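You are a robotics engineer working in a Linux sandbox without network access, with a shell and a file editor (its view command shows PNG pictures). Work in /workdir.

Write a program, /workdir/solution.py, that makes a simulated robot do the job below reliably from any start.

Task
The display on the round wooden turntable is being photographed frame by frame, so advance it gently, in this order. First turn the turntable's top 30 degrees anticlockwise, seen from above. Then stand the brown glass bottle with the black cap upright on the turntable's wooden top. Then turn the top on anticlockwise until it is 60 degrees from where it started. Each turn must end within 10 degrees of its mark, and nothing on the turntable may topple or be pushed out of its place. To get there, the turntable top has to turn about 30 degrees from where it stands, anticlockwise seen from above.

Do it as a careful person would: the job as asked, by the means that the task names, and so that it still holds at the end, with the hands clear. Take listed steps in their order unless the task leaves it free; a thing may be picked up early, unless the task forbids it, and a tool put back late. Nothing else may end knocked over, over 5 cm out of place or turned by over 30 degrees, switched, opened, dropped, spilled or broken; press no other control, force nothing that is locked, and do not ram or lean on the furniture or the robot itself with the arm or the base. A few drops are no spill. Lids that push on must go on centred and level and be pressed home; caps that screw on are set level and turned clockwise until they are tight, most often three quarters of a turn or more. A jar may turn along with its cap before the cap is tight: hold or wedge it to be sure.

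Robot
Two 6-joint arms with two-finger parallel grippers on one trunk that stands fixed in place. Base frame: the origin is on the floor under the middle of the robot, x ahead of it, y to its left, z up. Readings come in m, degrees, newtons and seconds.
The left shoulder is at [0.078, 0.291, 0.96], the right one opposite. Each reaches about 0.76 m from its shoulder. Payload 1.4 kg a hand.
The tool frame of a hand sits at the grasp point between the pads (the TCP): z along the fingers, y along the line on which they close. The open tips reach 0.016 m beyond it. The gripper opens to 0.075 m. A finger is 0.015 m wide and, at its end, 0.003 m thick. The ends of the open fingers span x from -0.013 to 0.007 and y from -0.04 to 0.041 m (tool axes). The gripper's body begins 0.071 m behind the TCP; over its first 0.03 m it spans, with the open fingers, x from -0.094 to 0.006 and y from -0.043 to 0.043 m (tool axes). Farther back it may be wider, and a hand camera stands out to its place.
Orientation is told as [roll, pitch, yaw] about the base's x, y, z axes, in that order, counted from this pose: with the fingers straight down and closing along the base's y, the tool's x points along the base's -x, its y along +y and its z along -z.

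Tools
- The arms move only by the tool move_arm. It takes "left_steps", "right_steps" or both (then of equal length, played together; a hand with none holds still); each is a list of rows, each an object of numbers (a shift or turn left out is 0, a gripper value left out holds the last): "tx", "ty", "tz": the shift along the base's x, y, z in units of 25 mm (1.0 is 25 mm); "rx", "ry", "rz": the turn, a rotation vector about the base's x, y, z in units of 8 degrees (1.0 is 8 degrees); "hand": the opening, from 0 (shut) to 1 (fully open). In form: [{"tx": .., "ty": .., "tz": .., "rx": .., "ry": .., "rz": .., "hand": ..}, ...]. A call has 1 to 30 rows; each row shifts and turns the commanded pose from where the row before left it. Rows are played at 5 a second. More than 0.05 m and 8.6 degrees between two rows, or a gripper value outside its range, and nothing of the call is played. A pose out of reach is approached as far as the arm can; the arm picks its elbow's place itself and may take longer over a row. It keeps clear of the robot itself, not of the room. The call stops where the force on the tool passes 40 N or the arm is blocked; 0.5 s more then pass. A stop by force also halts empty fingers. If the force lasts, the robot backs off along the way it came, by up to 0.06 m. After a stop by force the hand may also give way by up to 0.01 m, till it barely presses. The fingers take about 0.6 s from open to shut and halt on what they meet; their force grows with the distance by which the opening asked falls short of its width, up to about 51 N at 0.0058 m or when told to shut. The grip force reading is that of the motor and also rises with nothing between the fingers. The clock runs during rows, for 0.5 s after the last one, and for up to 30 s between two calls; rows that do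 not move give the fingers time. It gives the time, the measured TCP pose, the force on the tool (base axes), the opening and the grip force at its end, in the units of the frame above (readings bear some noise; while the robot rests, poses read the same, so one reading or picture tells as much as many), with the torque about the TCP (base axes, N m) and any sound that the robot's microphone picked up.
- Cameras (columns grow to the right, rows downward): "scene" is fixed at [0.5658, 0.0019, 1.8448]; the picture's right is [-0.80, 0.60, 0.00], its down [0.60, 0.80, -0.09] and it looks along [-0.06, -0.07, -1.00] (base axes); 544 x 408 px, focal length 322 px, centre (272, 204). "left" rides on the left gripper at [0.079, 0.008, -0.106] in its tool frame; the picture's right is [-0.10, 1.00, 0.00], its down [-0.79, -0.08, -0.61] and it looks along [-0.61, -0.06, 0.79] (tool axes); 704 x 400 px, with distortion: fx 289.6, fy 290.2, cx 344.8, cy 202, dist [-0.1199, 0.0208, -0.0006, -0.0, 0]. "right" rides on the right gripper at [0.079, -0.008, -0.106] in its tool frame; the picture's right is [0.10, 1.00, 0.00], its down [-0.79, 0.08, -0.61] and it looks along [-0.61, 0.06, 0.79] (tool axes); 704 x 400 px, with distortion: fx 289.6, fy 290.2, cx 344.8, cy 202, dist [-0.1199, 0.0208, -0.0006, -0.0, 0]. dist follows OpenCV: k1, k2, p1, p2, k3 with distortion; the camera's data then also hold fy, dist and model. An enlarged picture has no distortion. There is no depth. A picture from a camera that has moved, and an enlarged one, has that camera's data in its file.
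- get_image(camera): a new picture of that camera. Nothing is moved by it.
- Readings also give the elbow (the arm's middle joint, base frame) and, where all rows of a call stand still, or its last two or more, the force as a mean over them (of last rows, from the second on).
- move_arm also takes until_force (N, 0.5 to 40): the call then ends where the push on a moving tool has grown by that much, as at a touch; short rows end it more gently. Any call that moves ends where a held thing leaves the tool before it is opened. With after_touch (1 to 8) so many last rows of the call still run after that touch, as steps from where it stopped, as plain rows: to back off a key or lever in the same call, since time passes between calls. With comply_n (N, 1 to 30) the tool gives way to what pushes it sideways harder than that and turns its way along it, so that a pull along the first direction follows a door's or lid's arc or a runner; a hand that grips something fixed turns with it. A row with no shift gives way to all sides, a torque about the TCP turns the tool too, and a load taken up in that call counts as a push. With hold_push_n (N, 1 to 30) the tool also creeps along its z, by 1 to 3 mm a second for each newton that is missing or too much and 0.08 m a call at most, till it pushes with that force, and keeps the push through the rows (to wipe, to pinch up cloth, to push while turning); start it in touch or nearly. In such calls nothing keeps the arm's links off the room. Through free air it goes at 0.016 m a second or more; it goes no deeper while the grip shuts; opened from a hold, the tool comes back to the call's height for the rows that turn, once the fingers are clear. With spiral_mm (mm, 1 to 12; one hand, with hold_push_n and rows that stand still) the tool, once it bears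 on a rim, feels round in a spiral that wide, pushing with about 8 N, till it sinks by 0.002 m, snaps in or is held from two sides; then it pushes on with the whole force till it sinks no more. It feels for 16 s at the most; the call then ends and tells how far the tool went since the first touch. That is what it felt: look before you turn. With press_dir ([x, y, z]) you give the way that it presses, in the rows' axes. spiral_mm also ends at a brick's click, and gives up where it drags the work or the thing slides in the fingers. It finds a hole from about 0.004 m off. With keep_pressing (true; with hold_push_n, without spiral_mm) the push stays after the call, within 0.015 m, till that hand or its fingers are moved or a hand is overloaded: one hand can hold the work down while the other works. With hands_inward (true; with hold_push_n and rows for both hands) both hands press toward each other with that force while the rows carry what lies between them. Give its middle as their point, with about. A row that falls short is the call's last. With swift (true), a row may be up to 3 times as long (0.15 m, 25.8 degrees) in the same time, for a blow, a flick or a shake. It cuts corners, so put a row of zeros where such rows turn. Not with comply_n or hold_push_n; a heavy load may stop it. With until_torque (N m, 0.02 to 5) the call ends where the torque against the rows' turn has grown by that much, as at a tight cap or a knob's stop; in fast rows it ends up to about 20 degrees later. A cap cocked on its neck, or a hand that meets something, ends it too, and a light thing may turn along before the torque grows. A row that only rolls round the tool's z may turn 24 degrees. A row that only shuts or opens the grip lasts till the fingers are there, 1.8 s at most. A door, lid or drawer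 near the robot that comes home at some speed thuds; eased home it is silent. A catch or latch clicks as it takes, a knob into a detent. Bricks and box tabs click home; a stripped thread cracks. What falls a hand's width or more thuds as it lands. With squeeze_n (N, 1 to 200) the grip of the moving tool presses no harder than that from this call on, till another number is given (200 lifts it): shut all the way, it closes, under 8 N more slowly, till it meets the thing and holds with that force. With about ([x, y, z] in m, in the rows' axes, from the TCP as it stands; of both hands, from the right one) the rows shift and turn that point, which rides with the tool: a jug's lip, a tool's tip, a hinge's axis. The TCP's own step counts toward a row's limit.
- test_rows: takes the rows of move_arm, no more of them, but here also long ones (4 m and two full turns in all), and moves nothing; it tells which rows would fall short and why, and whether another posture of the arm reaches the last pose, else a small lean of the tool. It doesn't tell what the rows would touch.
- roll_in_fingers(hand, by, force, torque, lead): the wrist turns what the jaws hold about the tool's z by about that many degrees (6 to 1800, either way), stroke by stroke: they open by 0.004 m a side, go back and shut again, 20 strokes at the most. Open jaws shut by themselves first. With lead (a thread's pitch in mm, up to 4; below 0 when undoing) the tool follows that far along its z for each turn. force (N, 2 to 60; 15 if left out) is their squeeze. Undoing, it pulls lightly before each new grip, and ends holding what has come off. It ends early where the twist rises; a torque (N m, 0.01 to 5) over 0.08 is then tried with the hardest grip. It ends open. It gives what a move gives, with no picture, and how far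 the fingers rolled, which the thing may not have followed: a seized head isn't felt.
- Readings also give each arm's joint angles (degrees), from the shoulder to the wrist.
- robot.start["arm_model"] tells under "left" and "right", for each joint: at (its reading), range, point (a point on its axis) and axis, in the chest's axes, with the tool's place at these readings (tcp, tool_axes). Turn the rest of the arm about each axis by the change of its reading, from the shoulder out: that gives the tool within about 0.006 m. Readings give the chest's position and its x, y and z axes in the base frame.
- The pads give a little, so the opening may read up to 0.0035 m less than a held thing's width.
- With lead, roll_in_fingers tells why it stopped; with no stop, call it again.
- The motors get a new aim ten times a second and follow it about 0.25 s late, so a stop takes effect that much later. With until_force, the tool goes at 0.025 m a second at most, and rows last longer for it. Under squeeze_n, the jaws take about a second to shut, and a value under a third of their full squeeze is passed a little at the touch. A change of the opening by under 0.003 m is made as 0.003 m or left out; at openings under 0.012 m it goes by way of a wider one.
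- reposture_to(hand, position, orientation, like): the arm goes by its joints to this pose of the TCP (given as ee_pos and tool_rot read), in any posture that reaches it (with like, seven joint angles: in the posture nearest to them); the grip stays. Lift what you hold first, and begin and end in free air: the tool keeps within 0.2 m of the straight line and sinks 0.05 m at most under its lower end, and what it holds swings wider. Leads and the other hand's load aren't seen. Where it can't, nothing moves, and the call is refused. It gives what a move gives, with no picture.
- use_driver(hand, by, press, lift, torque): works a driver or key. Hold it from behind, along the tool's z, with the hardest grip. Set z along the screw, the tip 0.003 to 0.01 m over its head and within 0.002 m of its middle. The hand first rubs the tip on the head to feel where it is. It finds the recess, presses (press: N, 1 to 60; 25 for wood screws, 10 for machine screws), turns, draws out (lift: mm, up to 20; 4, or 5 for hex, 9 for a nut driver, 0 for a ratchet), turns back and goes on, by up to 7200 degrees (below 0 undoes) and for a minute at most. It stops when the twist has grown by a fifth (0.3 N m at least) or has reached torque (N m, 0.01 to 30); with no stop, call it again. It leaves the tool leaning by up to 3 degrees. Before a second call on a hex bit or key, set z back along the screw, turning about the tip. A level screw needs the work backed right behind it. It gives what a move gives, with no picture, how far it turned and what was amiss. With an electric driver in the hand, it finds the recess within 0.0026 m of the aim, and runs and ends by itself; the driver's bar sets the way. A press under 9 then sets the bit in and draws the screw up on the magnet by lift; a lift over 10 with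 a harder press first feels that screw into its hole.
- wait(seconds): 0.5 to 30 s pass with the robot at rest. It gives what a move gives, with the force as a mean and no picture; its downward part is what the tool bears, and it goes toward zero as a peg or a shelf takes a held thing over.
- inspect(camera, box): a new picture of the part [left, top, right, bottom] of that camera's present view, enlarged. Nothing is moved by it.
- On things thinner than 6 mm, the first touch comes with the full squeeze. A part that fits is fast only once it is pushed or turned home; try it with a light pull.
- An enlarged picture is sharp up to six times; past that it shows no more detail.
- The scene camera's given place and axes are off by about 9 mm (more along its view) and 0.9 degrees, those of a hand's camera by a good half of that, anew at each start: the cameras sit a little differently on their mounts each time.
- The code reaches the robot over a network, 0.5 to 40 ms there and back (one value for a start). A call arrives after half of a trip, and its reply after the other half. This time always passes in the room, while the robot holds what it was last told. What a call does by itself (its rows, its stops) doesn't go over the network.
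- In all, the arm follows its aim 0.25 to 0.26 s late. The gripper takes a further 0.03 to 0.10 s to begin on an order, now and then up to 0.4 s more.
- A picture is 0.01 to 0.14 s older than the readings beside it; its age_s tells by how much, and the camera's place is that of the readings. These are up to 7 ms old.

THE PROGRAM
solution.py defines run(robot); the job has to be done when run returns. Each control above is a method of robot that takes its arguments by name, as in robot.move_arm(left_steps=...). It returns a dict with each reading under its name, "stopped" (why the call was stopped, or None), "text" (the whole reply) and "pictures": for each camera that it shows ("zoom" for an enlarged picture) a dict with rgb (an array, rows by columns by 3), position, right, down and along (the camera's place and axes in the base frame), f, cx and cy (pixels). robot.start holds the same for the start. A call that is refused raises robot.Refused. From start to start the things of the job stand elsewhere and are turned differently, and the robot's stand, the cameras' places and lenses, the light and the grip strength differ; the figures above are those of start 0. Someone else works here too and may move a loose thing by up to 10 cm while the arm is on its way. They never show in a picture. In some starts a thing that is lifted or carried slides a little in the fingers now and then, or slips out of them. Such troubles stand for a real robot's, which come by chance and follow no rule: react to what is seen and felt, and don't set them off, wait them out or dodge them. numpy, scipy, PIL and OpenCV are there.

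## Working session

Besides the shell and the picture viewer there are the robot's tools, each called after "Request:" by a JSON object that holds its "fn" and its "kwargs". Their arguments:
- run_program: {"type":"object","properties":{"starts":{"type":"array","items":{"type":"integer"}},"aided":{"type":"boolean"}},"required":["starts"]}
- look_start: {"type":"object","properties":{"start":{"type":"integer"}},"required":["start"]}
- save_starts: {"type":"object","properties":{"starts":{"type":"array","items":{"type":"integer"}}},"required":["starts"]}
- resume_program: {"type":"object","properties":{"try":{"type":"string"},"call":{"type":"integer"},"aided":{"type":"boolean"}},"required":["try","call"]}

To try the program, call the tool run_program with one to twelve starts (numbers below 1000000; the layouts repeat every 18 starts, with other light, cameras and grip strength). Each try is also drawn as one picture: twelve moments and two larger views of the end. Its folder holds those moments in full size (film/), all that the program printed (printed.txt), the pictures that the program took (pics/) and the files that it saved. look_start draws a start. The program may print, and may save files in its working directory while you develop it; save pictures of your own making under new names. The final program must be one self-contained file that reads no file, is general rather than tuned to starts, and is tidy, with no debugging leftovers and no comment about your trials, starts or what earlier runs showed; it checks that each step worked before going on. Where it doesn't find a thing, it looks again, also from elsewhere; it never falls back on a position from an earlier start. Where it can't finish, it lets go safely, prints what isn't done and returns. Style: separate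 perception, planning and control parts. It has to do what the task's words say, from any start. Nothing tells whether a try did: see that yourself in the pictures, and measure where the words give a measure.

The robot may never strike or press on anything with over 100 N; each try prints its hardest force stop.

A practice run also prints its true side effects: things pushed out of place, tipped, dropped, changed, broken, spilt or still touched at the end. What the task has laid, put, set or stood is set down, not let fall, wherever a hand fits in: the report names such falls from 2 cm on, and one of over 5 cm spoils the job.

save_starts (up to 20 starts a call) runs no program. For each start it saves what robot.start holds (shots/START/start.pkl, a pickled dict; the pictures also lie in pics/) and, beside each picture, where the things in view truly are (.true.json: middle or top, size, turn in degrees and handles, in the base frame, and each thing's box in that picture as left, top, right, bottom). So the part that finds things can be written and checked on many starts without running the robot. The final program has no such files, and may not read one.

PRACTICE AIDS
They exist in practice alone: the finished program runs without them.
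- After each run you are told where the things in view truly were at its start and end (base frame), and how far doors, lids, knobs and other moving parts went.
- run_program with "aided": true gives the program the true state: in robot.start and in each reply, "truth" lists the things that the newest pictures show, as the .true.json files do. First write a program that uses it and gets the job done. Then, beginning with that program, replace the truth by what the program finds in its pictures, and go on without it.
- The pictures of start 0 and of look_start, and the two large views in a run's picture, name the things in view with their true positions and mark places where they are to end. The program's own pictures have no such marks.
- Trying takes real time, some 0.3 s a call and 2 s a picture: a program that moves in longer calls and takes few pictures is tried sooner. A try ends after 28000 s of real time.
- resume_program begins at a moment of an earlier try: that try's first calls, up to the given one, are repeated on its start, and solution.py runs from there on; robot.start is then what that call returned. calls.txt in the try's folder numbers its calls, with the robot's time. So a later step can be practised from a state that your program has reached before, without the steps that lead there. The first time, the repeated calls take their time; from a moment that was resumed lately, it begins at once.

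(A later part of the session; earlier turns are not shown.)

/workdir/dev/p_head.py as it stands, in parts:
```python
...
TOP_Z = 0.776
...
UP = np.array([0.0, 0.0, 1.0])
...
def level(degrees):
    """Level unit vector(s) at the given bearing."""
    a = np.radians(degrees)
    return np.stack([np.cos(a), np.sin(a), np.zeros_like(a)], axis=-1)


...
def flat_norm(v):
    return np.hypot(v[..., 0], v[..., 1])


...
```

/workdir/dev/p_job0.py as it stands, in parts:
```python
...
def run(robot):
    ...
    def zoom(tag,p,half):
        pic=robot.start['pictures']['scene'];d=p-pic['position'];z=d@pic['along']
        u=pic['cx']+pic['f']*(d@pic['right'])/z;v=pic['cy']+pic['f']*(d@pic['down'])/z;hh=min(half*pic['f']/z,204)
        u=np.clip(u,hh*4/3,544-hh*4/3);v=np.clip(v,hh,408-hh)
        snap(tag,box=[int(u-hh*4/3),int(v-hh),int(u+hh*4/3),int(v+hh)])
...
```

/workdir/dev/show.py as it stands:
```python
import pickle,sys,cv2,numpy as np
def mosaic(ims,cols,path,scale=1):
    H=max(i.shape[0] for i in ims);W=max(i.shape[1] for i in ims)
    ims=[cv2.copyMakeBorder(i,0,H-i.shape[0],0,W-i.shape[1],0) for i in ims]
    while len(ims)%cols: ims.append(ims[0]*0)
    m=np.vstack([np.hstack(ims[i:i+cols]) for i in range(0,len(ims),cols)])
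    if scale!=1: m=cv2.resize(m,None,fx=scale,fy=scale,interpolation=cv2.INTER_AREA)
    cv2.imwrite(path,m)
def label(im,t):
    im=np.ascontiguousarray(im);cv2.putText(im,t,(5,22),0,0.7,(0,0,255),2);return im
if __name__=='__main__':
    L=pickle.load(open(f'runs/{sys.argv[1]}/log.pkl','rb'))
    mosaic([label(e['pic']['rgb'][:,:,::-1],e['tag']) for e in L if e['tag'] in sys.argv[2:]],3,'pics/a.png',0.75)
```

View /workdir/pics/a.png

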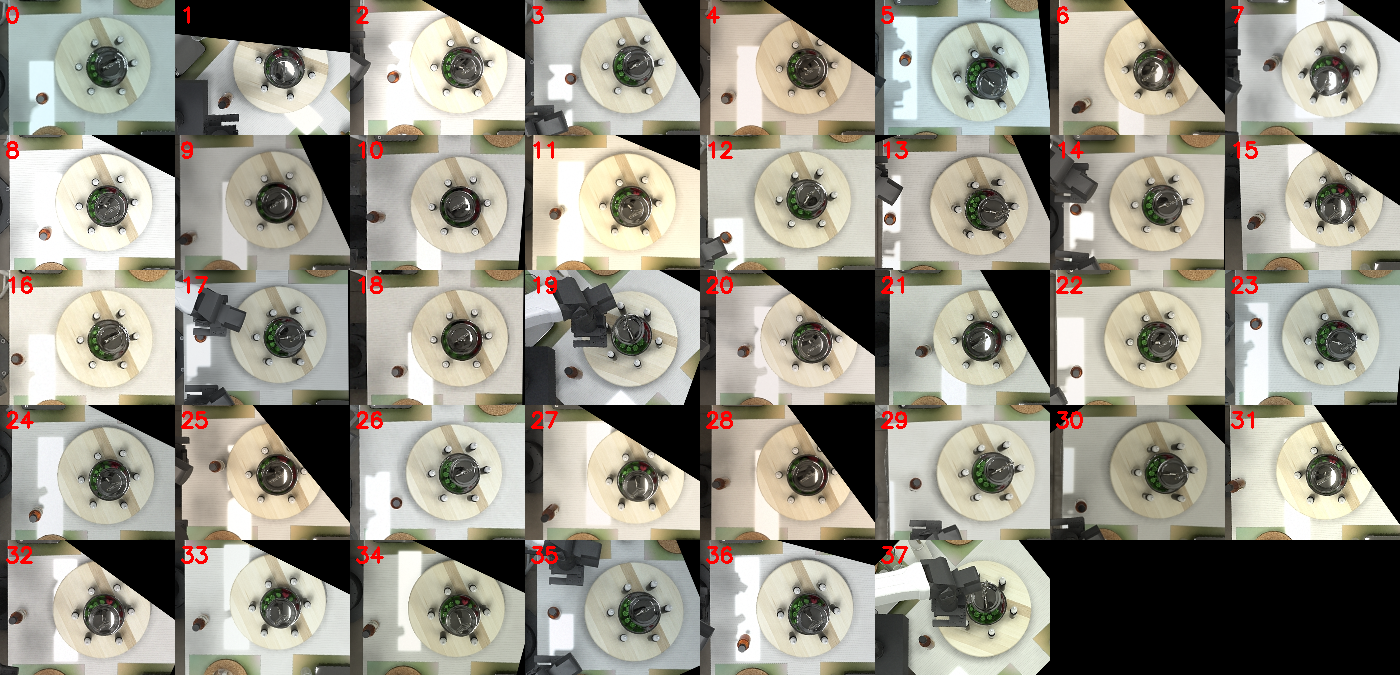

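```bash
cd /workdir; cat > dev/p_see.py <<'E'

# ======================================================================================
# Perception
# ======================================================================================

YELLOW, RED, LIGHT = range(3)


class View:
    """A picture with its camera. Its features are yellowness, redness and log brightness."""

    def __init__(self, picture):
        self.position = np.array(picture["position"], float)
        self.axes = np.array([picture["right"], picture["down"], picture["along"]], float).T
        self.focal = np.array([picture["f"], picture.get("fy", picture["f"])])
        self.middle = np.array([picture["cx"], picture["cy"]]) - 0.5
        self.distortion = np.array(picture.get("dist", np.zeros(5)), float)
        self.rgb = cv2.GaussianBlur(picture["rgb"].astype(np.float32), (0, 0), 0.8)
        self.size = np.array(self.rgb.shape[1::-1])
        red, green, blue = self.rgb.transpose(2, 0, 1)
        grey = self.rgb.mean(2)
        self.features = np.dstack([((red + green) / 2 - blue) / (grey + 20), (red - green) / (red + green + 30),
                                   np.log(grey + 10)])

    def ideal(self, points):
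        local = (points - self.position) @ self.axes
        return local[..., :2] / np.maximum(local[..., 2:], 1e-3)

    def pixels(self, points):
        xy = self.ideal(points)
        k1, k2, p1, p2, k3 = self.distortion
        x, y = xy[..., 0], xy[..., 1]
        r2 = np.minimum(x * x + y * y, 3.0)
        radial = 1 + r2 * (k1 + r2 * (k2 + r2 * k3))
        bent = np.stack([x * radial + p2 * (r2 + 2 * x * x), y * radial + p1 * (r2 + 2 * y * y)], axis=-1)
        return np.clip(self.middle + self.focal * bent, -9999, 9999)

    def shows(self, pixels, margin=0):
        return ((pixels >= margin) & (pixels <= self.size - 1 - margin)).all(-1)

    def sample(self, pixels, image=None):
        """Values at a two-dimensional array of pixels; NaN outside the picture."""
        return cv2.remap(self.features if image is None else image, pixels.astype(np.float32), None,
                         cv2.INTER_LINEAR, borderValue=(np.nan,) * 3)

    def at(self, points):
        return self.sample(self.pixels(points))

    def pixel_size(self, point):
        return np.linalg.norm(point - self.position) / self.focal[0]


def wood_edge(inside, outside):
    step = inside - outside
    shaded = np.clip(step[..., LIGHT] / 0.5, 0, 1) * (step[..., YELLOW] > 0)
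    return np.clip(np.tanh(step[..., YELLOW] / 0.06) + 0.4 * shaded, -0.3, 1.2) * (outside[..., LIGHT] > 3.0)


def glass_edge(inside, outside):
    return np.clip((inside[..., RED] - outside[..., RED] - 0.02) / 0.17, -0.3, 1)


def cap_edge(inside, outside):
    step = outside - inside
    return np.clip(np.maximum(step[..., LIGHT] / 0.8, step[..., RED] / 0.17), -0.3, 1) * (inside[..., RED] < 0.13)


# A shape lists its convex parts, the foremost last: (radius, height) pairs, and how its edge looks.
DISC = [([(0.184, -0.018), (0.190, -0.012), (0.190, -0.006), (0.184, 0.0)], wood_edge)]
BOTTLE = [([(0.0215, 0.0), (0.0235, 0.003), (0.0235, 0.064), (0.021, 0.070), (0.012, 0.082)], glass_edge),
          ([(0.014, 0.087), (0.014, 0.104)], cap_edge)]


@dataclass
class Sighting:
    """A round body as fitted to a picture."""

    foot: np.ndarray
    axes: np.ndarray = field(default_factory=lambda: np.eye(3))
    score: float = 0.0

    def point(self, height):
        return self.foot + height * self.axes[:, 2]

    def lean(self):
        return np.degrees(np.arccos(np.clip(self.axes[2, 2], -1, 1)))


def outline(view, shape, body, count=90):
    """For each part, points of its visible outline (in the body's frame) and their normals in the picture."""
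    parts, hulls = [], []
    ring = level(np.arange(0.0, 360, 5))
    for profile, _ in shape[::-1]:
        points = np.vstack([radius * ring + height * UP for radius, height in profile])
        flat = view.ideal(body.foot + points @ body.axes.T).astype(np.float32)
        loop = cv2.convexHull(flat, returnPoints=False).ravel()
        loop = np.r_[loop, loop[0]]
        walked = np.r_[0, np.cumsum(np.linalg.norm(np.diff(points[loop], axis=0), axis=1))]
        stops = np.linspace(0, walked[-1], count if profile is shape[0][0] else count // 2, endpoint=False)
        points = np.stack([np.interp(stops, walked, points[loop, i]) for i in range(3)], axis=1)
        placed = body.foot + points @ body.axes.T
        pixels = view.pixels(placed)
        tangents = np.roll(pixels, -1, 0) - np.roll(pixels, 1, 0)
        normals = tangents[:, ::-1] * [1, -1] / (np.linalg.norm(tangents, axis=1, keepdims=True) + 1e-9)
        clear = np.array([all(cv2.pointPolygonTest(hull, p.tolist(), False) < 0 for hull in hulls)
                          for p in view.ideal(placed)])
        parts.insert(0, (points[clear], normals[clear]))
        hulls.append(flat[loop])
    return parts


def fit_outline(view, shape, guess, shift, turn, pivot=0.0, rounds=14, trials=500):
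    """Fit a shape to a picture by a shrinking random search around a guess.

    shift (m) and turn (degrees) tell how far the guess may be off along and about the base axes;
    it turns about the point that lies pivot over its foot.
    """
    spread = np.r_[shift, np.radians(turn)]
    random = np.random.default_rng(0)
    girth = shape[0][0][1][0] / view.pixel_size(guess.foot)
    widest = np.clip(max(shift) / view.pixel_size(guess.foot), 2.0, min(20.0, max(2.0, 0.45 * girth)))

    def bodies(offsets):
        axes = Rotation.from_rotvec(offsets[:, 3:] * spread[3:]).as_matrix() @ guess.axes
        return guess.point(pivot) + offsets[:, :3] * spread[:3] - pivot * axes[:, :, 2], axes

    def scores(offsets, around, reach):
        feet, axes = bodies(offsets)
        edges = []
        for (points, normals), (_, edge) in zip(outline(view, shape, around), shape):
            if len(points):
                pixels = view.pixels(feet[:, None] + points @ axes.transpose(0, 2, 1))
                edges.append(edge(view.sample(pixels - reach * normals), view.sample(pixels + reach * normals)))
        return np.nan_to_num(np.hstack(edges)).mean(1)

    mean, scatter, body = np.zeros(6), np.eye(6), guess
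    for number, reach in enumerate(np.geomspace(widest, 1.5, rounds)):
        offsets = random.multivariate_normal(mean, scatter, trials * (4 if number == 0 else 1))
        merit = scores(offsets, body, reach) - 0.004 * (offsets ** 2).sum(1)
        elite = offsets[np.argsort(merit)[-trials // 10:]]
        scatter = 0.75 * np.cov(elite.T) + 0.25 * scatter + 1e-9 * np.eye(6)
        mean = elite.mean(0)
        body = Sighting(*(part[0] for part in bodies(mean[None])))
    return replace(body, score=float(scores(mean[None], body, 2.5)[0]))

E
cat > dev/lib.py <<'E'
import sys,pickle,json,glob,time,os
sys.path.insert(0,'/workdir/dev')
from show import mosaic,label
exec(''.join(open(f'/workdir/dev/p_{n}.py').read() for n in ['head','see','see2','gap','plan'] if os.path.exists(f'/workdir/dev/p_{n}.py')))
np.set_printoptions(precision=1,suppress=True,linewidth=170)
def draw(view,shape,body,im=None,col=(255,0,255)):
    im=np.ascontiguousarray(view.rgb[:,:,::-1].astype(np.uint8)) if im is None else im
    for pts,n in outline(view,shape,body):
        for u in view.pixels(body.foot+pts@body.axes.T): cv2.circle(im,tuple((u*8).astype(int)),9,col,-1,cv2.LINE_AA,3)
    return im
E
cat > dev/t5.py <<'E'
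from lib import *
ims=[]
for run in ['006_start1','006_start2','006_start5']:
    for e in pickle.load(open(f'runs/{run}/log.pkl','rb')):
        v=View(e['pic']);c=np.array(e['state']['turntable top']['centre']);c[2]=TOP_Z
        t0=time.time()
        if e['tag'][2:] in('_v0','_v1','_v2'):
            b=fit_outline(v,DISC,Sighting(c+[0.01,-0.01,0]),(0.025,0.025,0.025),(4,4,0),rounds=18)
            fix=Rotation.align_vectors([UP],[b.axes[:,2]])[0]
            cc=e['place']+fix.apply(b.foot-e['place'])
            print(run,e['tag'],e['side'][0],round(b.score,2),'raw',(b.foot-c)*1000,'fixed',(cc-c)*1000,'range',round(1000*(flat_norm(cc-e['place'])-flat_norm(c-e['place'])),1),'rot',fix.as_rotvec(degrees=True)[:2],round(time.time()-t0,1))
            if e['tag'][-1]=='1':ims.append(draw(v,DISC,b))
        if e['tag'] in('g_far','g_near','g_at','g_up','p_over'):
            m=np.array(e['state']['lemon fragrance bottle']['centre'])
            b=fit_outline(v,BOTTLE,Sighting(m-0.05*UP+[0.01,-0.01,0]),(0.018,0.018,0.012),(4,4,0),0.05)
            print(run,e['tag'],round(b.score,2),(b.point(0.05)-m)*1000,np.degrees(b.axes[:2,2]),round(time.time()-t0,1))
            if e['tag'] in('g_far','g_at'):ims.append(draw(v,BOTTLE,b))
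mosaic(ims,3,'pics/a.png',0.75)
E
python3 dev/t5.py
```

```text
006_start1 t1_v0 r 0.48 raw [ 3.5  5.8 22.6] fixed [-4.1 11.2  1.7] range -11.3 rot [2.7 3.9] 0.1
006_start1 t1_v1 r 0.57 raw [ 0.   7.5 21.4] fixed [-6.3 12.8  5.3] range -14.2 rot [2.8 3.3] 0.1
006_start1 t1_v2 r 0.27 raw [ 52.3 -11.   25.1] fixed [ 52.8 -12.3  43.5] range 23.7 rot [-5.2 -2. ] 0.1
006_start1 g_far 0.8 [  9.4 -19.3   0. ] [-10.    6.2] 0.1
006_start1 g_near 0.7 [  7.3 -17.8  -4. ] [-9.7  6.1] 0.1
006_start1 g_at 0.5 [  3.3 -14.5  -5.5] [-7.3  4.5] 0.1
006_start1 g_up 0.51 [  3.3 -14.8  -5. ] [-6.9  3.6] 0.1
006_start1 p_over 0.56 [-13.6 -17.1  -3.4] [4.1 9.3] 0.1
006_start1 t2_v0 r 0.6 raw [-3.7  2.4 38.9] fixed [-19.    4.5   6.2] range -18.3 rot [1.2 8.8] 0.1
006_start1 t2_v1 r 0.7 raw [-0.7 10.8 14.7] fixed [-9.3  8.9  5.3] range -12.7 rot [-1.   4.5] 0.1
006_start1 t2_v2 r 0.44 raw [ 1.9 -3.3 13.3] fixed [-2.7 -4.5  3.7] range 1.4 rot [-1.7  6.5] 0.1
006_start2 t1_v0 r 0.84 raw [-2.7  0.5  6.8] fixed [-6.4 -4.7 -5. ] range -7.9 rot [-2.3  1.7] 0.1
006_start2 t1_v1 r 0.75 raw [-3.6  4.   5.8] fixed [-6.9 -2.2 -6.4] range -7.2 rot [-3.   1.6] 0.1
006_start2 t1_v2 r 0.7 raw [-0.3 -0.5  3.3] fixed [-1.2 -2.3 -2.3] range -2.2 rot [-2.1  1. ] 0.1
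006_start2 g_far 0.8 [16.5 13.4 -8.3] [3.9 1.3] 0.1
006_start2 g_near 0.78 [12.   7.8 -2.2] [ 1.7 -0.3] 0.1
006_start2 g_at 0.6 [10.9  4.9  0.4] [-1.8 -2.7] 0.1
006_start2 g_up 0.52 [ 8.7  2.5 -0.5] [-0.9 -1.9] 0.1
006_start2 p_over 0.49 [11.5 -2.9 -1.4] [-0.7 -1.3] 0.1
006_start2 t2_v0 l 0.74 raw [ 1.2  0.9 17.7] fixed [-2.   4.2  7.6] range -3.8 rot [1.6 1.6] 0.1
006_start2 t2_v1 l 0.77 raw [ 5.9  2.1 20.8] fixed [-0.2  7.9  1.7] range -5.9 rot [3.  3.1] 0.1
006_start2 t2_v2 l 0.61 raw [ 15.1  -1.2 -11.4] fixed [16.4 -5.6  2.3] range 13.4 rot [-4.4 -1.3] 0.1
006_start5 t1_v0 l 0.5 raw [ -4.9  13.  -18.2] fixed [ -1.8  20.5 -14.2] range -4.3 rot [ 3.  -1.2] 0.1
006_start5 t1_v1 l 0.7 raw [  0.7   6.9 -17.8] fixed [  1.3  15.7 -24.2] range -6.0 rot [ 3.6 -0.2] 0.1
006_start5 t1_v2 l 0.54 raw [  6.1   5.2 -12.4] fixed [  6.5   7.9 -14.7] range 1.9 rot [ 2.4 -0.4] 0.1
006_start5 g_far 0.82 [ 21.9  16.  -12.9] [6.8 3.6] 0.1
006_start5 g_near 0.69 [16.5  9.5 -5.4] [3.3 1.6] 0.1
006_start5 g_at 0.56 [15.   4.9 -2.4] [-0.6 -1.1] 0.1
006_start5 g_up 0.48 [11.9  3.4 -3. ] [-0.8 -1.7] 0.1
006_start5 p_over 0.42 [12.7  6.5 -2.4] [0.5 0.9] 0.1
006_start5 t2_v0 r 0.74 raw [-0.8  4.8  3.9] fixed [-3.6 -0.9 -6.8] range -3.5 rot [-2.5  1.2] 0.1
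006_start5 t2_v1 r 0.47 raw [-1.1  3.8 28.4] fixed [10.2  9.3 60.7] range 9.3 rot [ 3.8 -7.8] 0.1
006_start5 t2_v2 r 0.44 raw [34.9 35.6  1.2] fixed [ 25.7  37.8 -25.2] range 13.1 rot [1.9 8. ] 0.1
```

View /workdir/pics/a.png

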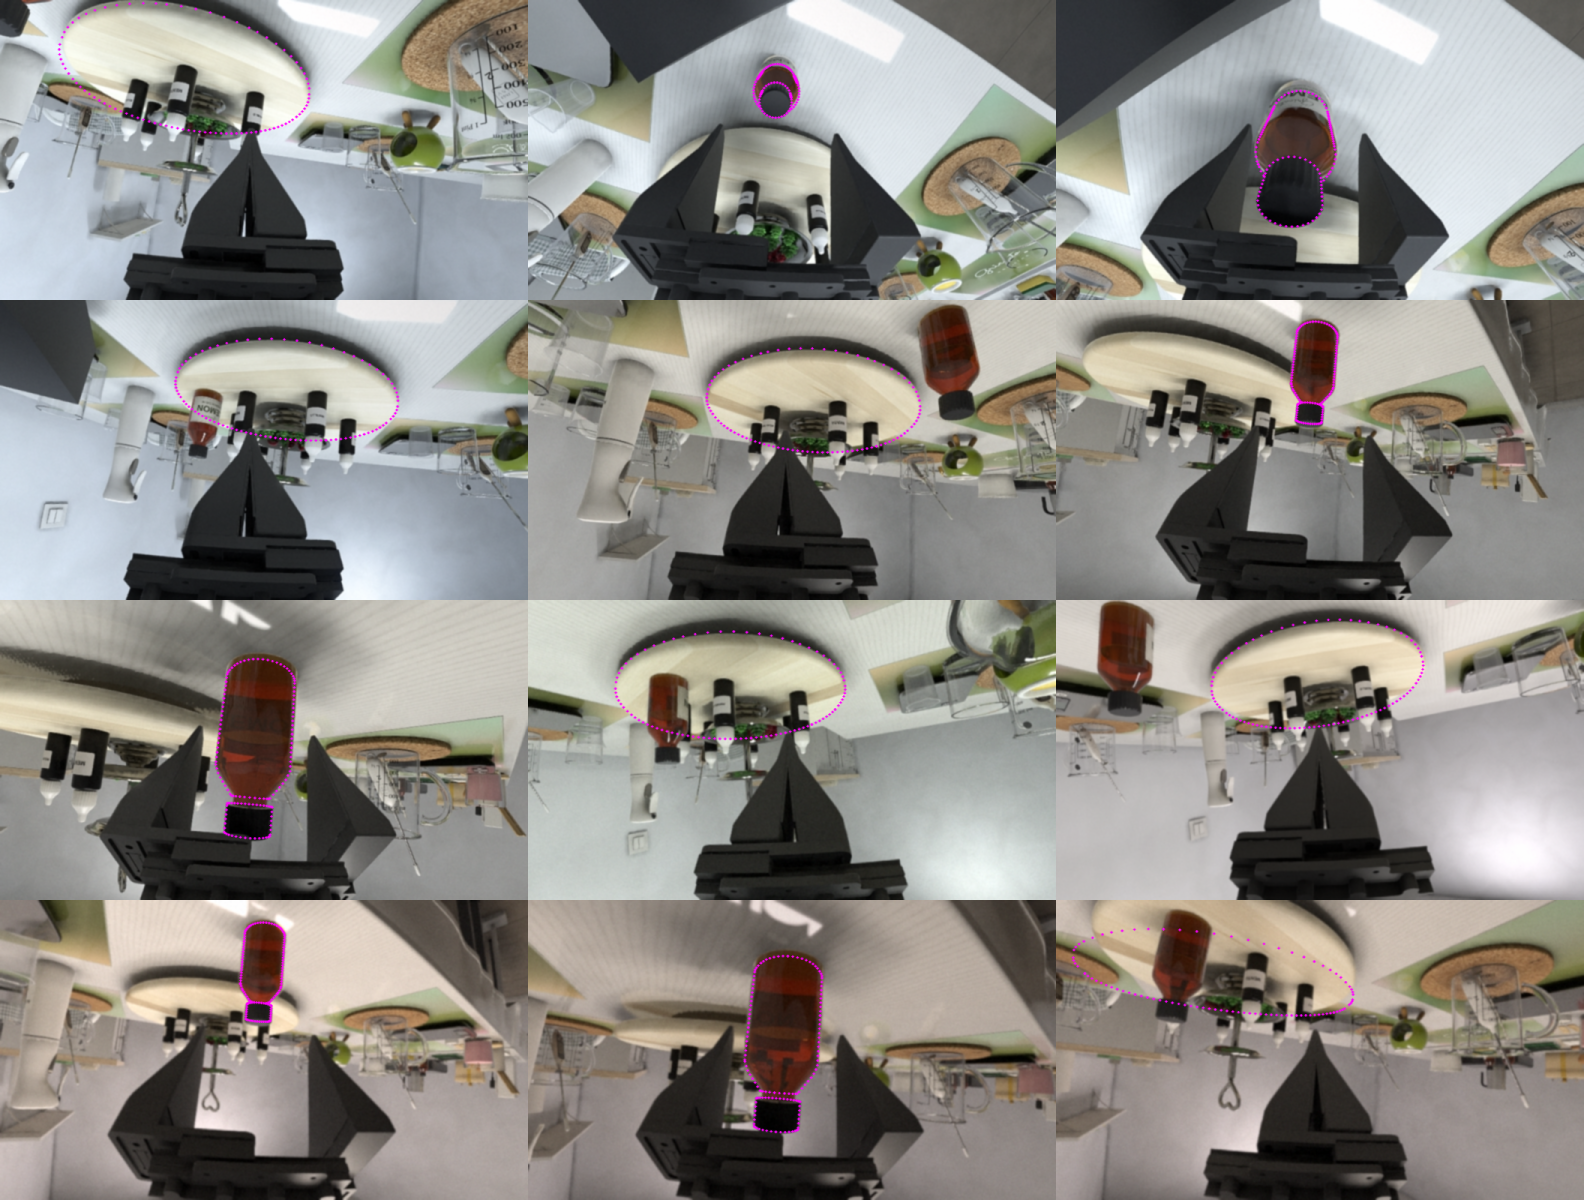

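```bash
cd /workdir && ls dev runs | head -80 && cat dev/p_head.py dev/p_see.py dev/p_gap.py
```

```text
dev:
base.py
cam.py
kin.py
lib.py
p_aid.py
p_ctl.py
p_gap.py
p_head.py
p_job0.py
p_plan.py
p_see.py
show.py
t1.py
t2.py
t3.py
t4.py
t5.py

runs:
002_start7
003_start0
004_start0
005_start2
006_start1
006_start2
006_start5
007_start5
008_start5
009_start5
"""Advance a turntable by 30 degrees, stand a bottle on it, and advance it to 60 degrees."""
from dataclasses import dataclass, field, replace

import cv2
import numpy as np
from scipy import ndimage
from scipy.spatial.transform import Rotation

# The job (degrees).
FIRST_MARK, SECOND_MARK = 30.0, 60.0
MARK_AIM, MARK_LIMIT = 3.5, 8.0

# Sizes of the things (m). A profile lists (radius, height over the foot) of a round body.
TABLE_Z = 0.740
TOP_Z = 0.776
DISC_RADIUS = 0.190
DISC_PROFILE = np.array([(0.186, -0.018), (0.190, -0.014), (0.190, -0.004), (0.186, 0.0)])
DISPLAY_HEIGHT = 0.096
STAND_TIERS = ((0.093, 0.055), (0.072, 0.145), (0.045, 0.215))
BOTTLE_RADIUS, BOTTLE_HEIGHT = 0.0235, 0.104

UP = np.array([0.0, 0.0, 1.0])
FINGERS_DOWN = np.diag([-1.0, 1.0, -1.0])


class Trouble(Exception):
    """A step that could not be done."""


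def level(degrees):
    """Level unit vector(s) at the given bearing."""
    a = np.radians(degrees)
    return np.stack([np.cos(a), np.sin(a), np.zeros_like(a)], axis=-1)


def bearing(v):
    return np.degrees(np.arctan2(v[..., 1], v[..., 0]))


def flat_norm(v):
    return np.hypot(v[..., 0], v[..., 1])


def wrap(degrees):
    return (degrees + 180.0) % 360.0 - 180.0


def spin(v, degrees):
    """Vector(s) turned about the vertical."""
    c, s = np.cos(np.radians(degrees)), np.sin(np.radians(degrees))
    x, y = c * v[..., 0] - s * v[..., 1], s * v[..., 0] + c * v[..., 1]
    return np.stack([x, y, v[..., 2] + np.zeros_like(x)], axis=-1)


def tool_axes(heading, tilt):
    """Tool axes, as columns, with the fingers raised by tilt from straight down toward heading."""
    heading, tilt = np.broadcast_arrays(heading, tilt)
    turn = Rotation.from_euler("ZY", np.stack([heading, -tilt], -1).reshape(-1, 2), degrees=True)
    return (turn.as_matrix() @ FINGERS_DOWN).reshape(heading.shape + (3, 3))


def axes_from_reading(roll_pitch_yaw):
    return Rotation.from_euler("xyz", roll_pitch_yaw, degrees=True).as_matrix() @ FINGERS_DOWN


# ======================================================================================
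# Perception
# ======================================================================================

YELLOW, RED, LIGHT = range(3)


class View:
    """A picture with its camera. Its features are yellowness, redness and log brightness."""

    def __init__(self, picture):
        self.position = np.array(picture["position"], float)
        self.axes = np.array([picture["right"], picture["down"], picture["along"]], float).T
        self.focal = np.array([picture["f"], picture.get("fy", picture["f"])])
        self.middle = np.array([picture["cx"], picture["cy"]]) - 0.5
        self.distortion = np.array(picture.get("dist", np.zeros(5)), float)
        self.rgb = cv2.GaussianBlur(picture["rgb"].astype(np.float32), (0, 0), 0.8)
        self.size = np.array(self.rgb.shape[1::-1])
        red, green, blue = self.rgb.transpose(2, 0, 1)
        grey = self.rgb.mean(2)
        self.features = np.dstack([((red + green) / 2 - blue) / (grey + 20), (red - green) / (red + green + 30),
                                   np.log(grey + 10)])

    def ideal(self, points):
        local = (points - self.position) @ self.axes
        return local[..., :2] / np.maximum(local[..., 2:], 1e-3)

    def pixels(self, points):
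        xy = self.ideal(points)
        k1, k2, p1, p2, k3 = self.distortion
        x, y = xy[..., 0], xy[..., 1]
        r2 = np.minimum(x * x + y * y, 3.0)
        radial = 1 + r2 * (k1 + r2 * (k2 + r2 * k3))
        bent = np.stack([x * radial + p2 * (r2 + 2 * x * x), y * radial + p1 * (r2 + 2 * y * y)], axis=-1)
        return np.clip(self.middle + self.focal * bent, -9999, 9999)

    def shows(self, pixels, margin=0):
        return ((pixels >= margin) & (pixels <= self.size - 1 - margin)).all(-1)

    def sample(self, pixels, image=None):
        """Values at a two-dimensional array of pixels; NaN outside the picture."""
        return cv2.remap(self.features if image is None else image, pixels.astype(np.float32), None,
                         cv2.INTER_LINEAR, borderValue=(np.nan,) * 3)

    def at(self, points):
        return self.sample(self.pixels(points))

    def pixel_size(self, point):
        return np.linalg.norm(point - self.position) / self.focal[0]


def wood_edge(inside, outside):
    step = inside - outside
    shaded = np.clip(step[..., LIGHT] / 0.5, 0, 1) * (step[..., YELLOW] > 0)
    return np.clip(np.tanh(step[..., YELLOW] / 0.06) + 0.4 * shaded, -0.3, 1.2) * (outside[..., LIGHT] > 3.0)


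def glass_edge(inside, outside):
    return np.clip((inside[..., RED] - outside[..., RED] - 0.02) / 0.17, -0.3, 1)


def cap_edge(inside, outside):
    step = outside - inside
    return np.clip(np.maximum(step[..., LIGHT] / 0.8, step[..., RED] / 0.17), -0.3, 1) * (inside[..., RED] < 0.13)


# A shape lists its convex parts, the foremost last: (radius, height) pairs, and how its edge looks.
DISC = [([(0.184, -0.018), (0.190, -0.012), (0.190, -0.006), (0.184, 0.0)], wood_edge)]
BOTTLE = [([(0.0215, 0.0), (0.0235, 0.003), (0.0235, 0.064), (0.021, 0.070), (0.012, 0.082)], glass_edge),
          ([(0.014, 0.087), (0.014, 0.104)], cap_edge)]


@dataclass
class Sighting:
    """A round body as fitted to a picture."""

    foot: np.ndarray
    axes: np.ndarray = field(default_factory=lambda: np.eye(3))
    score: float = 0.0

    def point(self, height):
        return self.foot + height * self.axes[:, 2]

    def lean(self):
        return np.degrees(np.arccos(np.clip(self.axes[2, 2], -1, 1)))


def outline(view, shape, body, count=90):
    """For each part, points of its visible outline (in the body's frame) and their normals in the picture."""
    parts, hulls = [], []
    ring = level(np.arange(0.0, 360, 5))
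    for profile, _ in shape[::-1]:
        points = np.vstack([radius * ring + height * UP for radius, height in profile])
        flat = view.ideal(body.foot + points @ body.axes.T).astype(np.float32)
        loop = cv2.convexHull(flat, returnPoints=False).ravel()
        loop = np.r_[loop, loop[0]]
        walked = np.r_[0, np.cumsum(np.linalg.norm(np.diff(points[loop], axis=0), axis=1))]
        stops = np.linspace(0, walked[-1], count if profile is shape[0][0] else count // 2, endpoint=False)
        points = np.stack([np.interp(stops, walked, points[loop, i]) for i in range(3)], axis=1)
        placed = body.foot + points @ body.axes.T
        pixels = view.pixels(placed)
        tangents = np.roll(pixels, -1, 0) - np.roll(pixels, 1, 0)
        normals = tangents[:, ::-1] * [1, -1] / (np.linalg.norm(tangents, axis=1, keepdims=True) + 1e-9)
        clear = np.array([all(cv2.pointPolygonTest(hull, p.tolist(), False) < 0 for hull in hulls)
                          for p in view.ideal(placed)])
        parts.insert(0, (points[clear], normals[clear]))
        hulls.append(flat[loop])
    return parts


def fit_outline(view, shape, guess, shift, turn, pivot=0.0, rounds=14, trials=500):
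    """Fit a shape to a picture by a shrinking random search around a guess.

    shift (m) and turn (degrees) tell how far the guess may be off along and about the base axes;
    it turns about the point that lies pivot over its foot.
    """
    spread = np.r_[shift, np.radians(turn)]
    random = np.random.default_rng(0)
    girth = shape[0][0][1][0] / view.pixel_size(guess.foot)
    widest = np.clip(max(shift) / view.pixel_size(guess.foot), 2.0, min(20.0, max(2.0, 0.45 * girth)))

    def bodies(offsets):
        axes = Rotation.from_rotvec(offsets[:, 3:] * spread[3:]).as_matrix() @ guess.axes
        return guess.point(pivot) + offsets[:, :3] * spread[:3] - pivot * axes[:, :, 2], axes

    def scores(offsets, around, reach):
        feet, axes = bodies(offsets)
        edges = []
        for (points, normals), (_, edge) in zip(outline(view, shape, around), shape):
            if len(points):
                pixels = view.pixels(feet[:, None] + points @ axes.transpose(0, 2, 1))
                edges.append(edge(view.sample(pixels - reach * normals), view.sample(pixels + reach * normals)))
        return np.nan_to_num(np.hstack(edges)).mean(1)

    mean, scatter, body = np.zeros(6), np.eye(6), guess
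    for number, reach in enumerate(np.geomspace(widest, 1.5, rounds)):
        offsets = random.multivariate_normal(mean, scatter, trials * (4 if number == 0 else 1))
        merit = scores(offsets, body, reach) - 0.004 * (offsets ** 2).sum(1)
        elite = offsets[np.argsort(merit)[-trials // 10:]]
        scatter = 0.75 * np.cov(elite.T) + 0.25 * scatter + 1e-9 * np.eye(6)
        mean = elite.mean(0)
        body = Sighting(*(part[0] for part in bodies(mean[None])))
    return replace(body, score=float(scores(mean[None], body, 2.5)[0]))


class GapMap:
    """Signed distance to the marked cells of a square map that is centred on the turntable."""

    def __init__(self, marked, cell):
        self.cell, self.middle = cell, (len(marked) - 1) / 2
        if marked.any():
            self.gaps = cell * (ndimage.distance_transform_edt(~marked) - ndimage.distance_transform_edt(marked))
        else:
            self.gaps = np.ones(marked.shape)

    def at(self, points):
        index = np.stack([points[..., 1], points[..., 0]]) / self.cell + self.middle
        return ndimage.map_coordinates(self.gaps, index, order=1, mode="nearest")


def square_grid(half, cell):
    """Level grid of points around the origin; columns run along x and rows along y."""
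    line = cell * np.arange(-round(half / cell), round(half / cell) + 1)
    x, y = np.meshgrid(line, line)
    return np.stack([x, y, np.zeros_like(x)], axis=-1)
```

```bash
cd /workdir && cat dev/p_plan.py
```

```text
# ======================================================================================
# Planning
# ======================================================================================

PRESS_RADIUS = 0.167      # where the fingertips bear on the top
SPOT_RADIUS = 0.147       # where the bottle is stood
TIP_DROP = 0.017          # height of the TCP over a surface that the tips touch
GRIP_HEIGHT = 0.052       # height of the TCP over the bottle's foot
GRIP_BEYOND = 0.004       # the TCP goes this far past the bottle's axis
APPROACH = 0.115          # length of the straight way in to a grasp
CARRY_GAP = 0.022         # air under the carried bottle
OPEN_WIDTH = 0.075
BENCH = (0.170, 0.450, 0.845)   # the robot's own bench: front x, half width, top z


class ArmModel:
    """Kinematics of one arm, built from the robot's own description of it."""

    JOINTS = [0, 1, 3, 4, 5, 6]
    MARGIN = np.array([[5, 5], [5, 5], [30, 4], [3, 3], [8, 8], [8, 8]], float)
    STIFFNESS = np.array([80.0, 80.0, 80.0, 10.0, 10.0, 10.0])    # N m / rad
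    SEED = np.array([0.0, 30.0, 90.0, 35.0, 90.0, 0.0])

    def __init__(self, start, side):
        model = start["arm_model"][side]
        chest, origin = np.array(start["chest axes"]).T, np.array(start["chest position"])
        self.at = np.array(model["at"])[self.JOINTS]
        self.limits = np.array(model["range"])[self.JOINTS] + self.MARGIN * [1, -1]
        self.points = np.array(model["point"])[self.JOINTS] @ chest.T + origin
        self.directions = np.array(model["axis"])[self.JOINTS] @ chest.T
        self.directions /= np.linalg.norm(self.directions, axis=1, keepdims=True)
        self.tcp = chest @ model["tcp"] + origin
        self.axes = axes_from_reading(start[side + "_tool_rot"])
        self.base = self.points[0] * [1, 1, 0]

    def forward(self, angles):
        turn, shift = np.tile(np.eye(3), (len(angles), 1, 1)), np.zeros((len(angles), 3))
        points, directions = [], []
        for point, direction, change in zip(self.points, self.directions, np.radians(angles - self.at).T):
            points.append(turn @ point + shift)
            directions.append(turn @ direction)
            turn = turn @ Rotation.from_rotvec(change[:, None] * direction).as_matrix()
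            shift = points[-1] - turn @ point
        return turn @ self.tcp + shift, turn @ self.axes, np.stack(points, 1), np.stack(directions, 1)

    def give(self, reading, force):
        """Shift and turn by which the aim must lead the soft arm for the tool to exert this force."""
        tcp, _, points, directions = self.forward(np.array(reading)[None, self.JOINTS])
        levers = np.cross(directions[0], tcp - points[0])
        bends = levers @ force / self.STIFFNESS
        return bends @ levers, Rotation.from_rotvec(bends @ directions[0]).as_matrix()

    def solve(self, places, axes):
        """Joint angles for each pose, and whether the pose is well within reach."""
        angles = np.tile(self.SEED, (len(places), 1))
        angles[:, 0] = np.sign(self.directions[0, 2]) * bearing(places - self.base)
        for _ in range(22):
            tcp, now, points, directions = self.forward(angles)
            twist = 0.5 * np.cross(now, axes, axis=1).sum(2)
            error = np.concatenate([places - tcp, 0.2 * twist], axis=1)
            jacobian = np.concatenate([np.cross(directions, tcp[:, None] - points), 0.2 * directions], axis=2)
            normal = jacobian @ jacobian.transpose(0, 2, 1) + 2e-4 * np.eye(6)
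            step = np.degrees(np.linalg.solve(normal, jacobian @ error[..., None])[..., 0])
            step /= np.maximum(1.0, np.abs(step).max(1, keepdims=True) / 25.0)
            angles = np.clip(angles + step, self.limits[:, 0], self.limits[:, 1])
        facing = (now * axes).sum((1, 2)) > 2.9
        return angles, facing & (np.linalg.norm(error, axis=1) < 0.0015)

    def strain(self, places, axes):
        """Cost of each pose: infinite out of reach, and rising as the arm straightens or twists."""
        cost = np.full(len(places), np.inf)
        near = np.flatnonzero(flat_norm(places - self.base) < 0.74)
        if len(near):
            angles, reached = self.solve(places[near], axes[near])
            effort = (np.maximum(0, 65 - angles[:, 2]) / 35) ** 2 + ((angles[:, 4] - 90) / 50) ** 2
            cost[near[reached]] = (effort + (angles[:, 5] / 110) ** 2)[reached]
        return cost


def hand_shape(width):
    """Balls (x, y, z, radius in the tool frame) that outline the fingers, and the rest of the hand."""
    sections = [(0.016, -0.013, 0.003), (0.002, -0.021, 0.007), (-0.013, -0.030, 0.012),
                (-0.025, -0.042, 0.017), (-0.035, -0.056, 0.021), (-0.047, -0.094, 0.027),
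                (-0.065, -0.094, 0.031)]
    fingers = [(x, sign * (width / 2 + y), z, 0.0)
               for z, back, thickness in sections for x in np.linspace(back, 0.007, 2 if z > -0.02 else 4)
               for y in (0.0, thickness) for sign in (-1, 1)]
    body = [(x, y, -0.086, 0.015) for x in (-0.080, -0.044, -0.008) for y in (-0.030, 0.0, 0.030)]
    wrist = [(-0.044, 0.0, z, 0.034) for z in (-0.12, -0.16, -0.20)] + [(-0.105, 0.0, -0.166, 0.042)]
    camera = [(0.079, 0.0, -0.106, 0.024), (0.055, 0.0, -0.112, 0.012), (0.025, 0.0, -0.118, 0.012)]
    return np.array(fingers), np.array(body + wrist + camera)


def column_gap(across, over):
    """Distance to an upright column, from the gaps to its side and to its top."""
    return np.where((across > 0) & (over > 0), np.hypot(across, over), np.maximum(across, over))


@dataclass
class World:
    """What stands where. The bottle and the maps are told from the middle of the turntable's top."""

    centre: np.ndarray
    display: "GapMap"            # distance to the things that stand on the top
    clutter: "GapMap"            # distance to the work places around the turntable
    bottle: np.ndarray = None    # its foot

    def bottle_rides(self):
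        return self.bottle is not None and flat_norm(self.bottle) < DISC_RADIUS

    def clearance(self, places, axes, width, turned=0.0, with_bottle=True):
        """Least gap between the hand and all solid things, and its depth in the work places."""
        fingers, rest = hand_shape(width)
        balls = np.vstack([fingers, rest])
        points = places[:, None] + balls[:, :3] @ axes.transpose(0, 2, 1)
        local = points - self.centre
        riding = spin(local, -turned)
        out, height = flat_norm(local), local[..., 2]
        gaps = [column_gap(self.display.at(riding), height - DISPLAY_HEIGHT)]
        gaps += [column_gap(out - radius, height - top) for radius, top in STAND_TIERS]
        if with_bottle and self.bottle is not None:
            offset = (riding if self.bottle_rides() else local) - self.bottle
            gaps.append(column_gap(flat_norm(offset) - BOTTLE_RADIUS, offset[..., 2] - BOTTLE_HEIGHT))
        beside_bench = np.maximum(points[..., 0] - BENCH[0], np.abs(points[..., 1]) - BENCH[1])
        gaps.append(column_gap(beside_bench, points[..., 2] - BENCH[2]) + 0.012)
        below = np.minimum(column_gap(out - DISC_RADIUS, height), height + TOP_Z - TABLE_Z)
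        below[:, :len(fingers)] = np.inf
        gap = (np.min(gaps + [below], axis=0) - balls[:, 3]).min(1)
        trespass = np.clip(-column_gap(self.clutter.at(local), height - 0.11) + balls[:, 3], 0, None).max(1)
        return gap, trespass

    def risk(self, *pose, **how):
        """Cost of each pose: infinite at a touch, and falling as the gaps grow."""
        gap, trespass = self.clearance(*pose, **how)
        return np.where(gap > 0.006, 12.0 * np.exp(-gap / 0.012), np.inf) + trespass / 0.03


@dataclass
class Stroke:
    """A drag of the fingertips along the top's edge."""

    side: str
    start: float
    sweep: float
    heading: float
    tilt: float
    cost: float


@dataclass
class Transfer:
    """A grasp of the bottle and the way to stand it on the top."""

    side: str
    tilt: float
    grasp_heading: float
    place_heading: float
    spot: np.ndarray
    cost: float


def combinations(*choices):
    return [a.ravel() for a in np.meshgrid(*choices, indexing="ij")]


def press_place(centre, angle):
    return centre + PRESS_RADIUS * level(angle) + TIP_DROP * UP


def viewing_place(place, heading):
    """A place behind and over another, from which the hand camera sees it well."""
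    return place - 0.10 * level(heading) + 0.105 * UP


def grasp_place(foot, heading):
    return foot + GRIP_HEIGHT * UP + GRIP_BEYOND * level(heading)


def plan_strokes(world, arms, sweep):
    """Ways to turn the top by sweep degrees with one drag, best first."""
    strokes = []
    for side, arm in arms.items():
        start, tilt, slew = combinations(np.arange(0.0, 360, 5), [25.0, 30, 35, 40, 45], [-40.0, -20, 0, 20, 40])
        middle = press_place(world.centre, start + sweep / 2)
        heading = bearing(middle - arm.base) + slew
        axes = tool_axes(heading, tilt)
        askew = wrap(heading - bearing(world.centre - middle))
        cost = np.where(flat_norm(middle - arm.base) < 0.70, ((tilt - 36) / 25) ** 2 + (askew / 80) ** 2, np.inf)
        for part in (0.0, 1.0, 0.5):
            keep = np.isfinite(cost)
            place = press_place(world.centre, start[keep] + part * sweep)
            view = viewing_place(place, heading[keep])
            risks = [world.risk(place + share * (view - place), axes[keep], 0.0, part * sweep)
                     for share in (0.0, 0.3, 1.0)]
            cost[keep] += (np.max(risks, axis=0) + arm.strain(place, axes[keep])) / 3
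        strokes += [Stroke(side, start[i], sweep, heading[i], tilt[i], cost[i])
                    for i in np.flatnonzero(np.isfinite(cost))]
    return sorted(strokes, key=lambda stroke: stroke.cost)


def free_spots(world):
    """Places on the top with room for the bottle, and the room that each leaves."""
    spots = SPOT_RADIUS * level(np.arange(0.0, 360, 3))
    room = world.display.at(spots) - BOTTLE_RADIUS
    return spots[room > 0.012], room[room > 0.012]


def plan_places(world, arm, tilt):
    """Cost, spot and heading of the best way to stand a bottle that is held at this tilt."""
    spots, room = free_spots(world)
    index, slew = combinations(np.arange(len(spots)), np.arange(-90.0, 91, 15))
    foot = world.centre + spots[index]
    heading = bearing(foot - arm.base) + slew
    place, axes = grasp_place(foot, heading), tool_axes(heading, tilt)
    cost = 25.0 * np.exp(-room[index] / 0.012) + arm.strain(place, axes)
    cost += (wrap(heading - bearing(-spots[index])) / 70) ** 2 + flat_norm(spots[index] - world.bottle) / 0.06
    keep = np.isfinite(cost)
    if not keep.any():
        return np.inf, None, None
    place, axes, outward = place[keep], axes[keep], level(bearing(spots[index[keep]]))
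    ways = [place, place - 0.05 * axes[:, :, 2], place + 0.07 * outward + CARRY_GAP * UP]
    cost[keep] += np.max([world.risk(way, axes, OPEN_WIDTH, with_bottle=False) for way in ways], axis=0)
    best = cost.argmin()
    return cost[best], spots[index[best]], heading[best]


def plan_transfers(world, arms):
    """Ways to take the standing bottle and stand it on the top, best first."""
    transfers = []
    foot = world.centre + world.bottle
    for side, arm in arms.items():
        for tilt in (0.0, 10.0, 20.0, 30.0, 38.0, 45.0):
            heading = bearing(foot - arm.base) + np.arange(-105.0, 106, 15)
            place, axes = grasp_place(foot, heading), tool_axes(heading, tilt)
            ways = [place, place - APPROACH * axes[:, :, 2]]
            cost = np.max([arm.strain(way, axes) + world.risk(way, axes, OPEN_WIDTH, with_bottle=False)
                           for way in ways], axis=0)
            if not np.isfinite(cost).any():
                continue
            place_cost, spot, place_heading = plan_places(world, arm, tilt)
            if np.isfinite(place_cost):
                cost += place_cost + (wrap(heading - place_heading) / 90) ** 2
                transfers += [Transfer(side, tilt, heading[i], place_heading, spot, cost[i])
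                              for i in np.flatnonzero(np.isfinite(cost))]
    return sorted(transfers, key=lambda transfer: transfer.cost)
```

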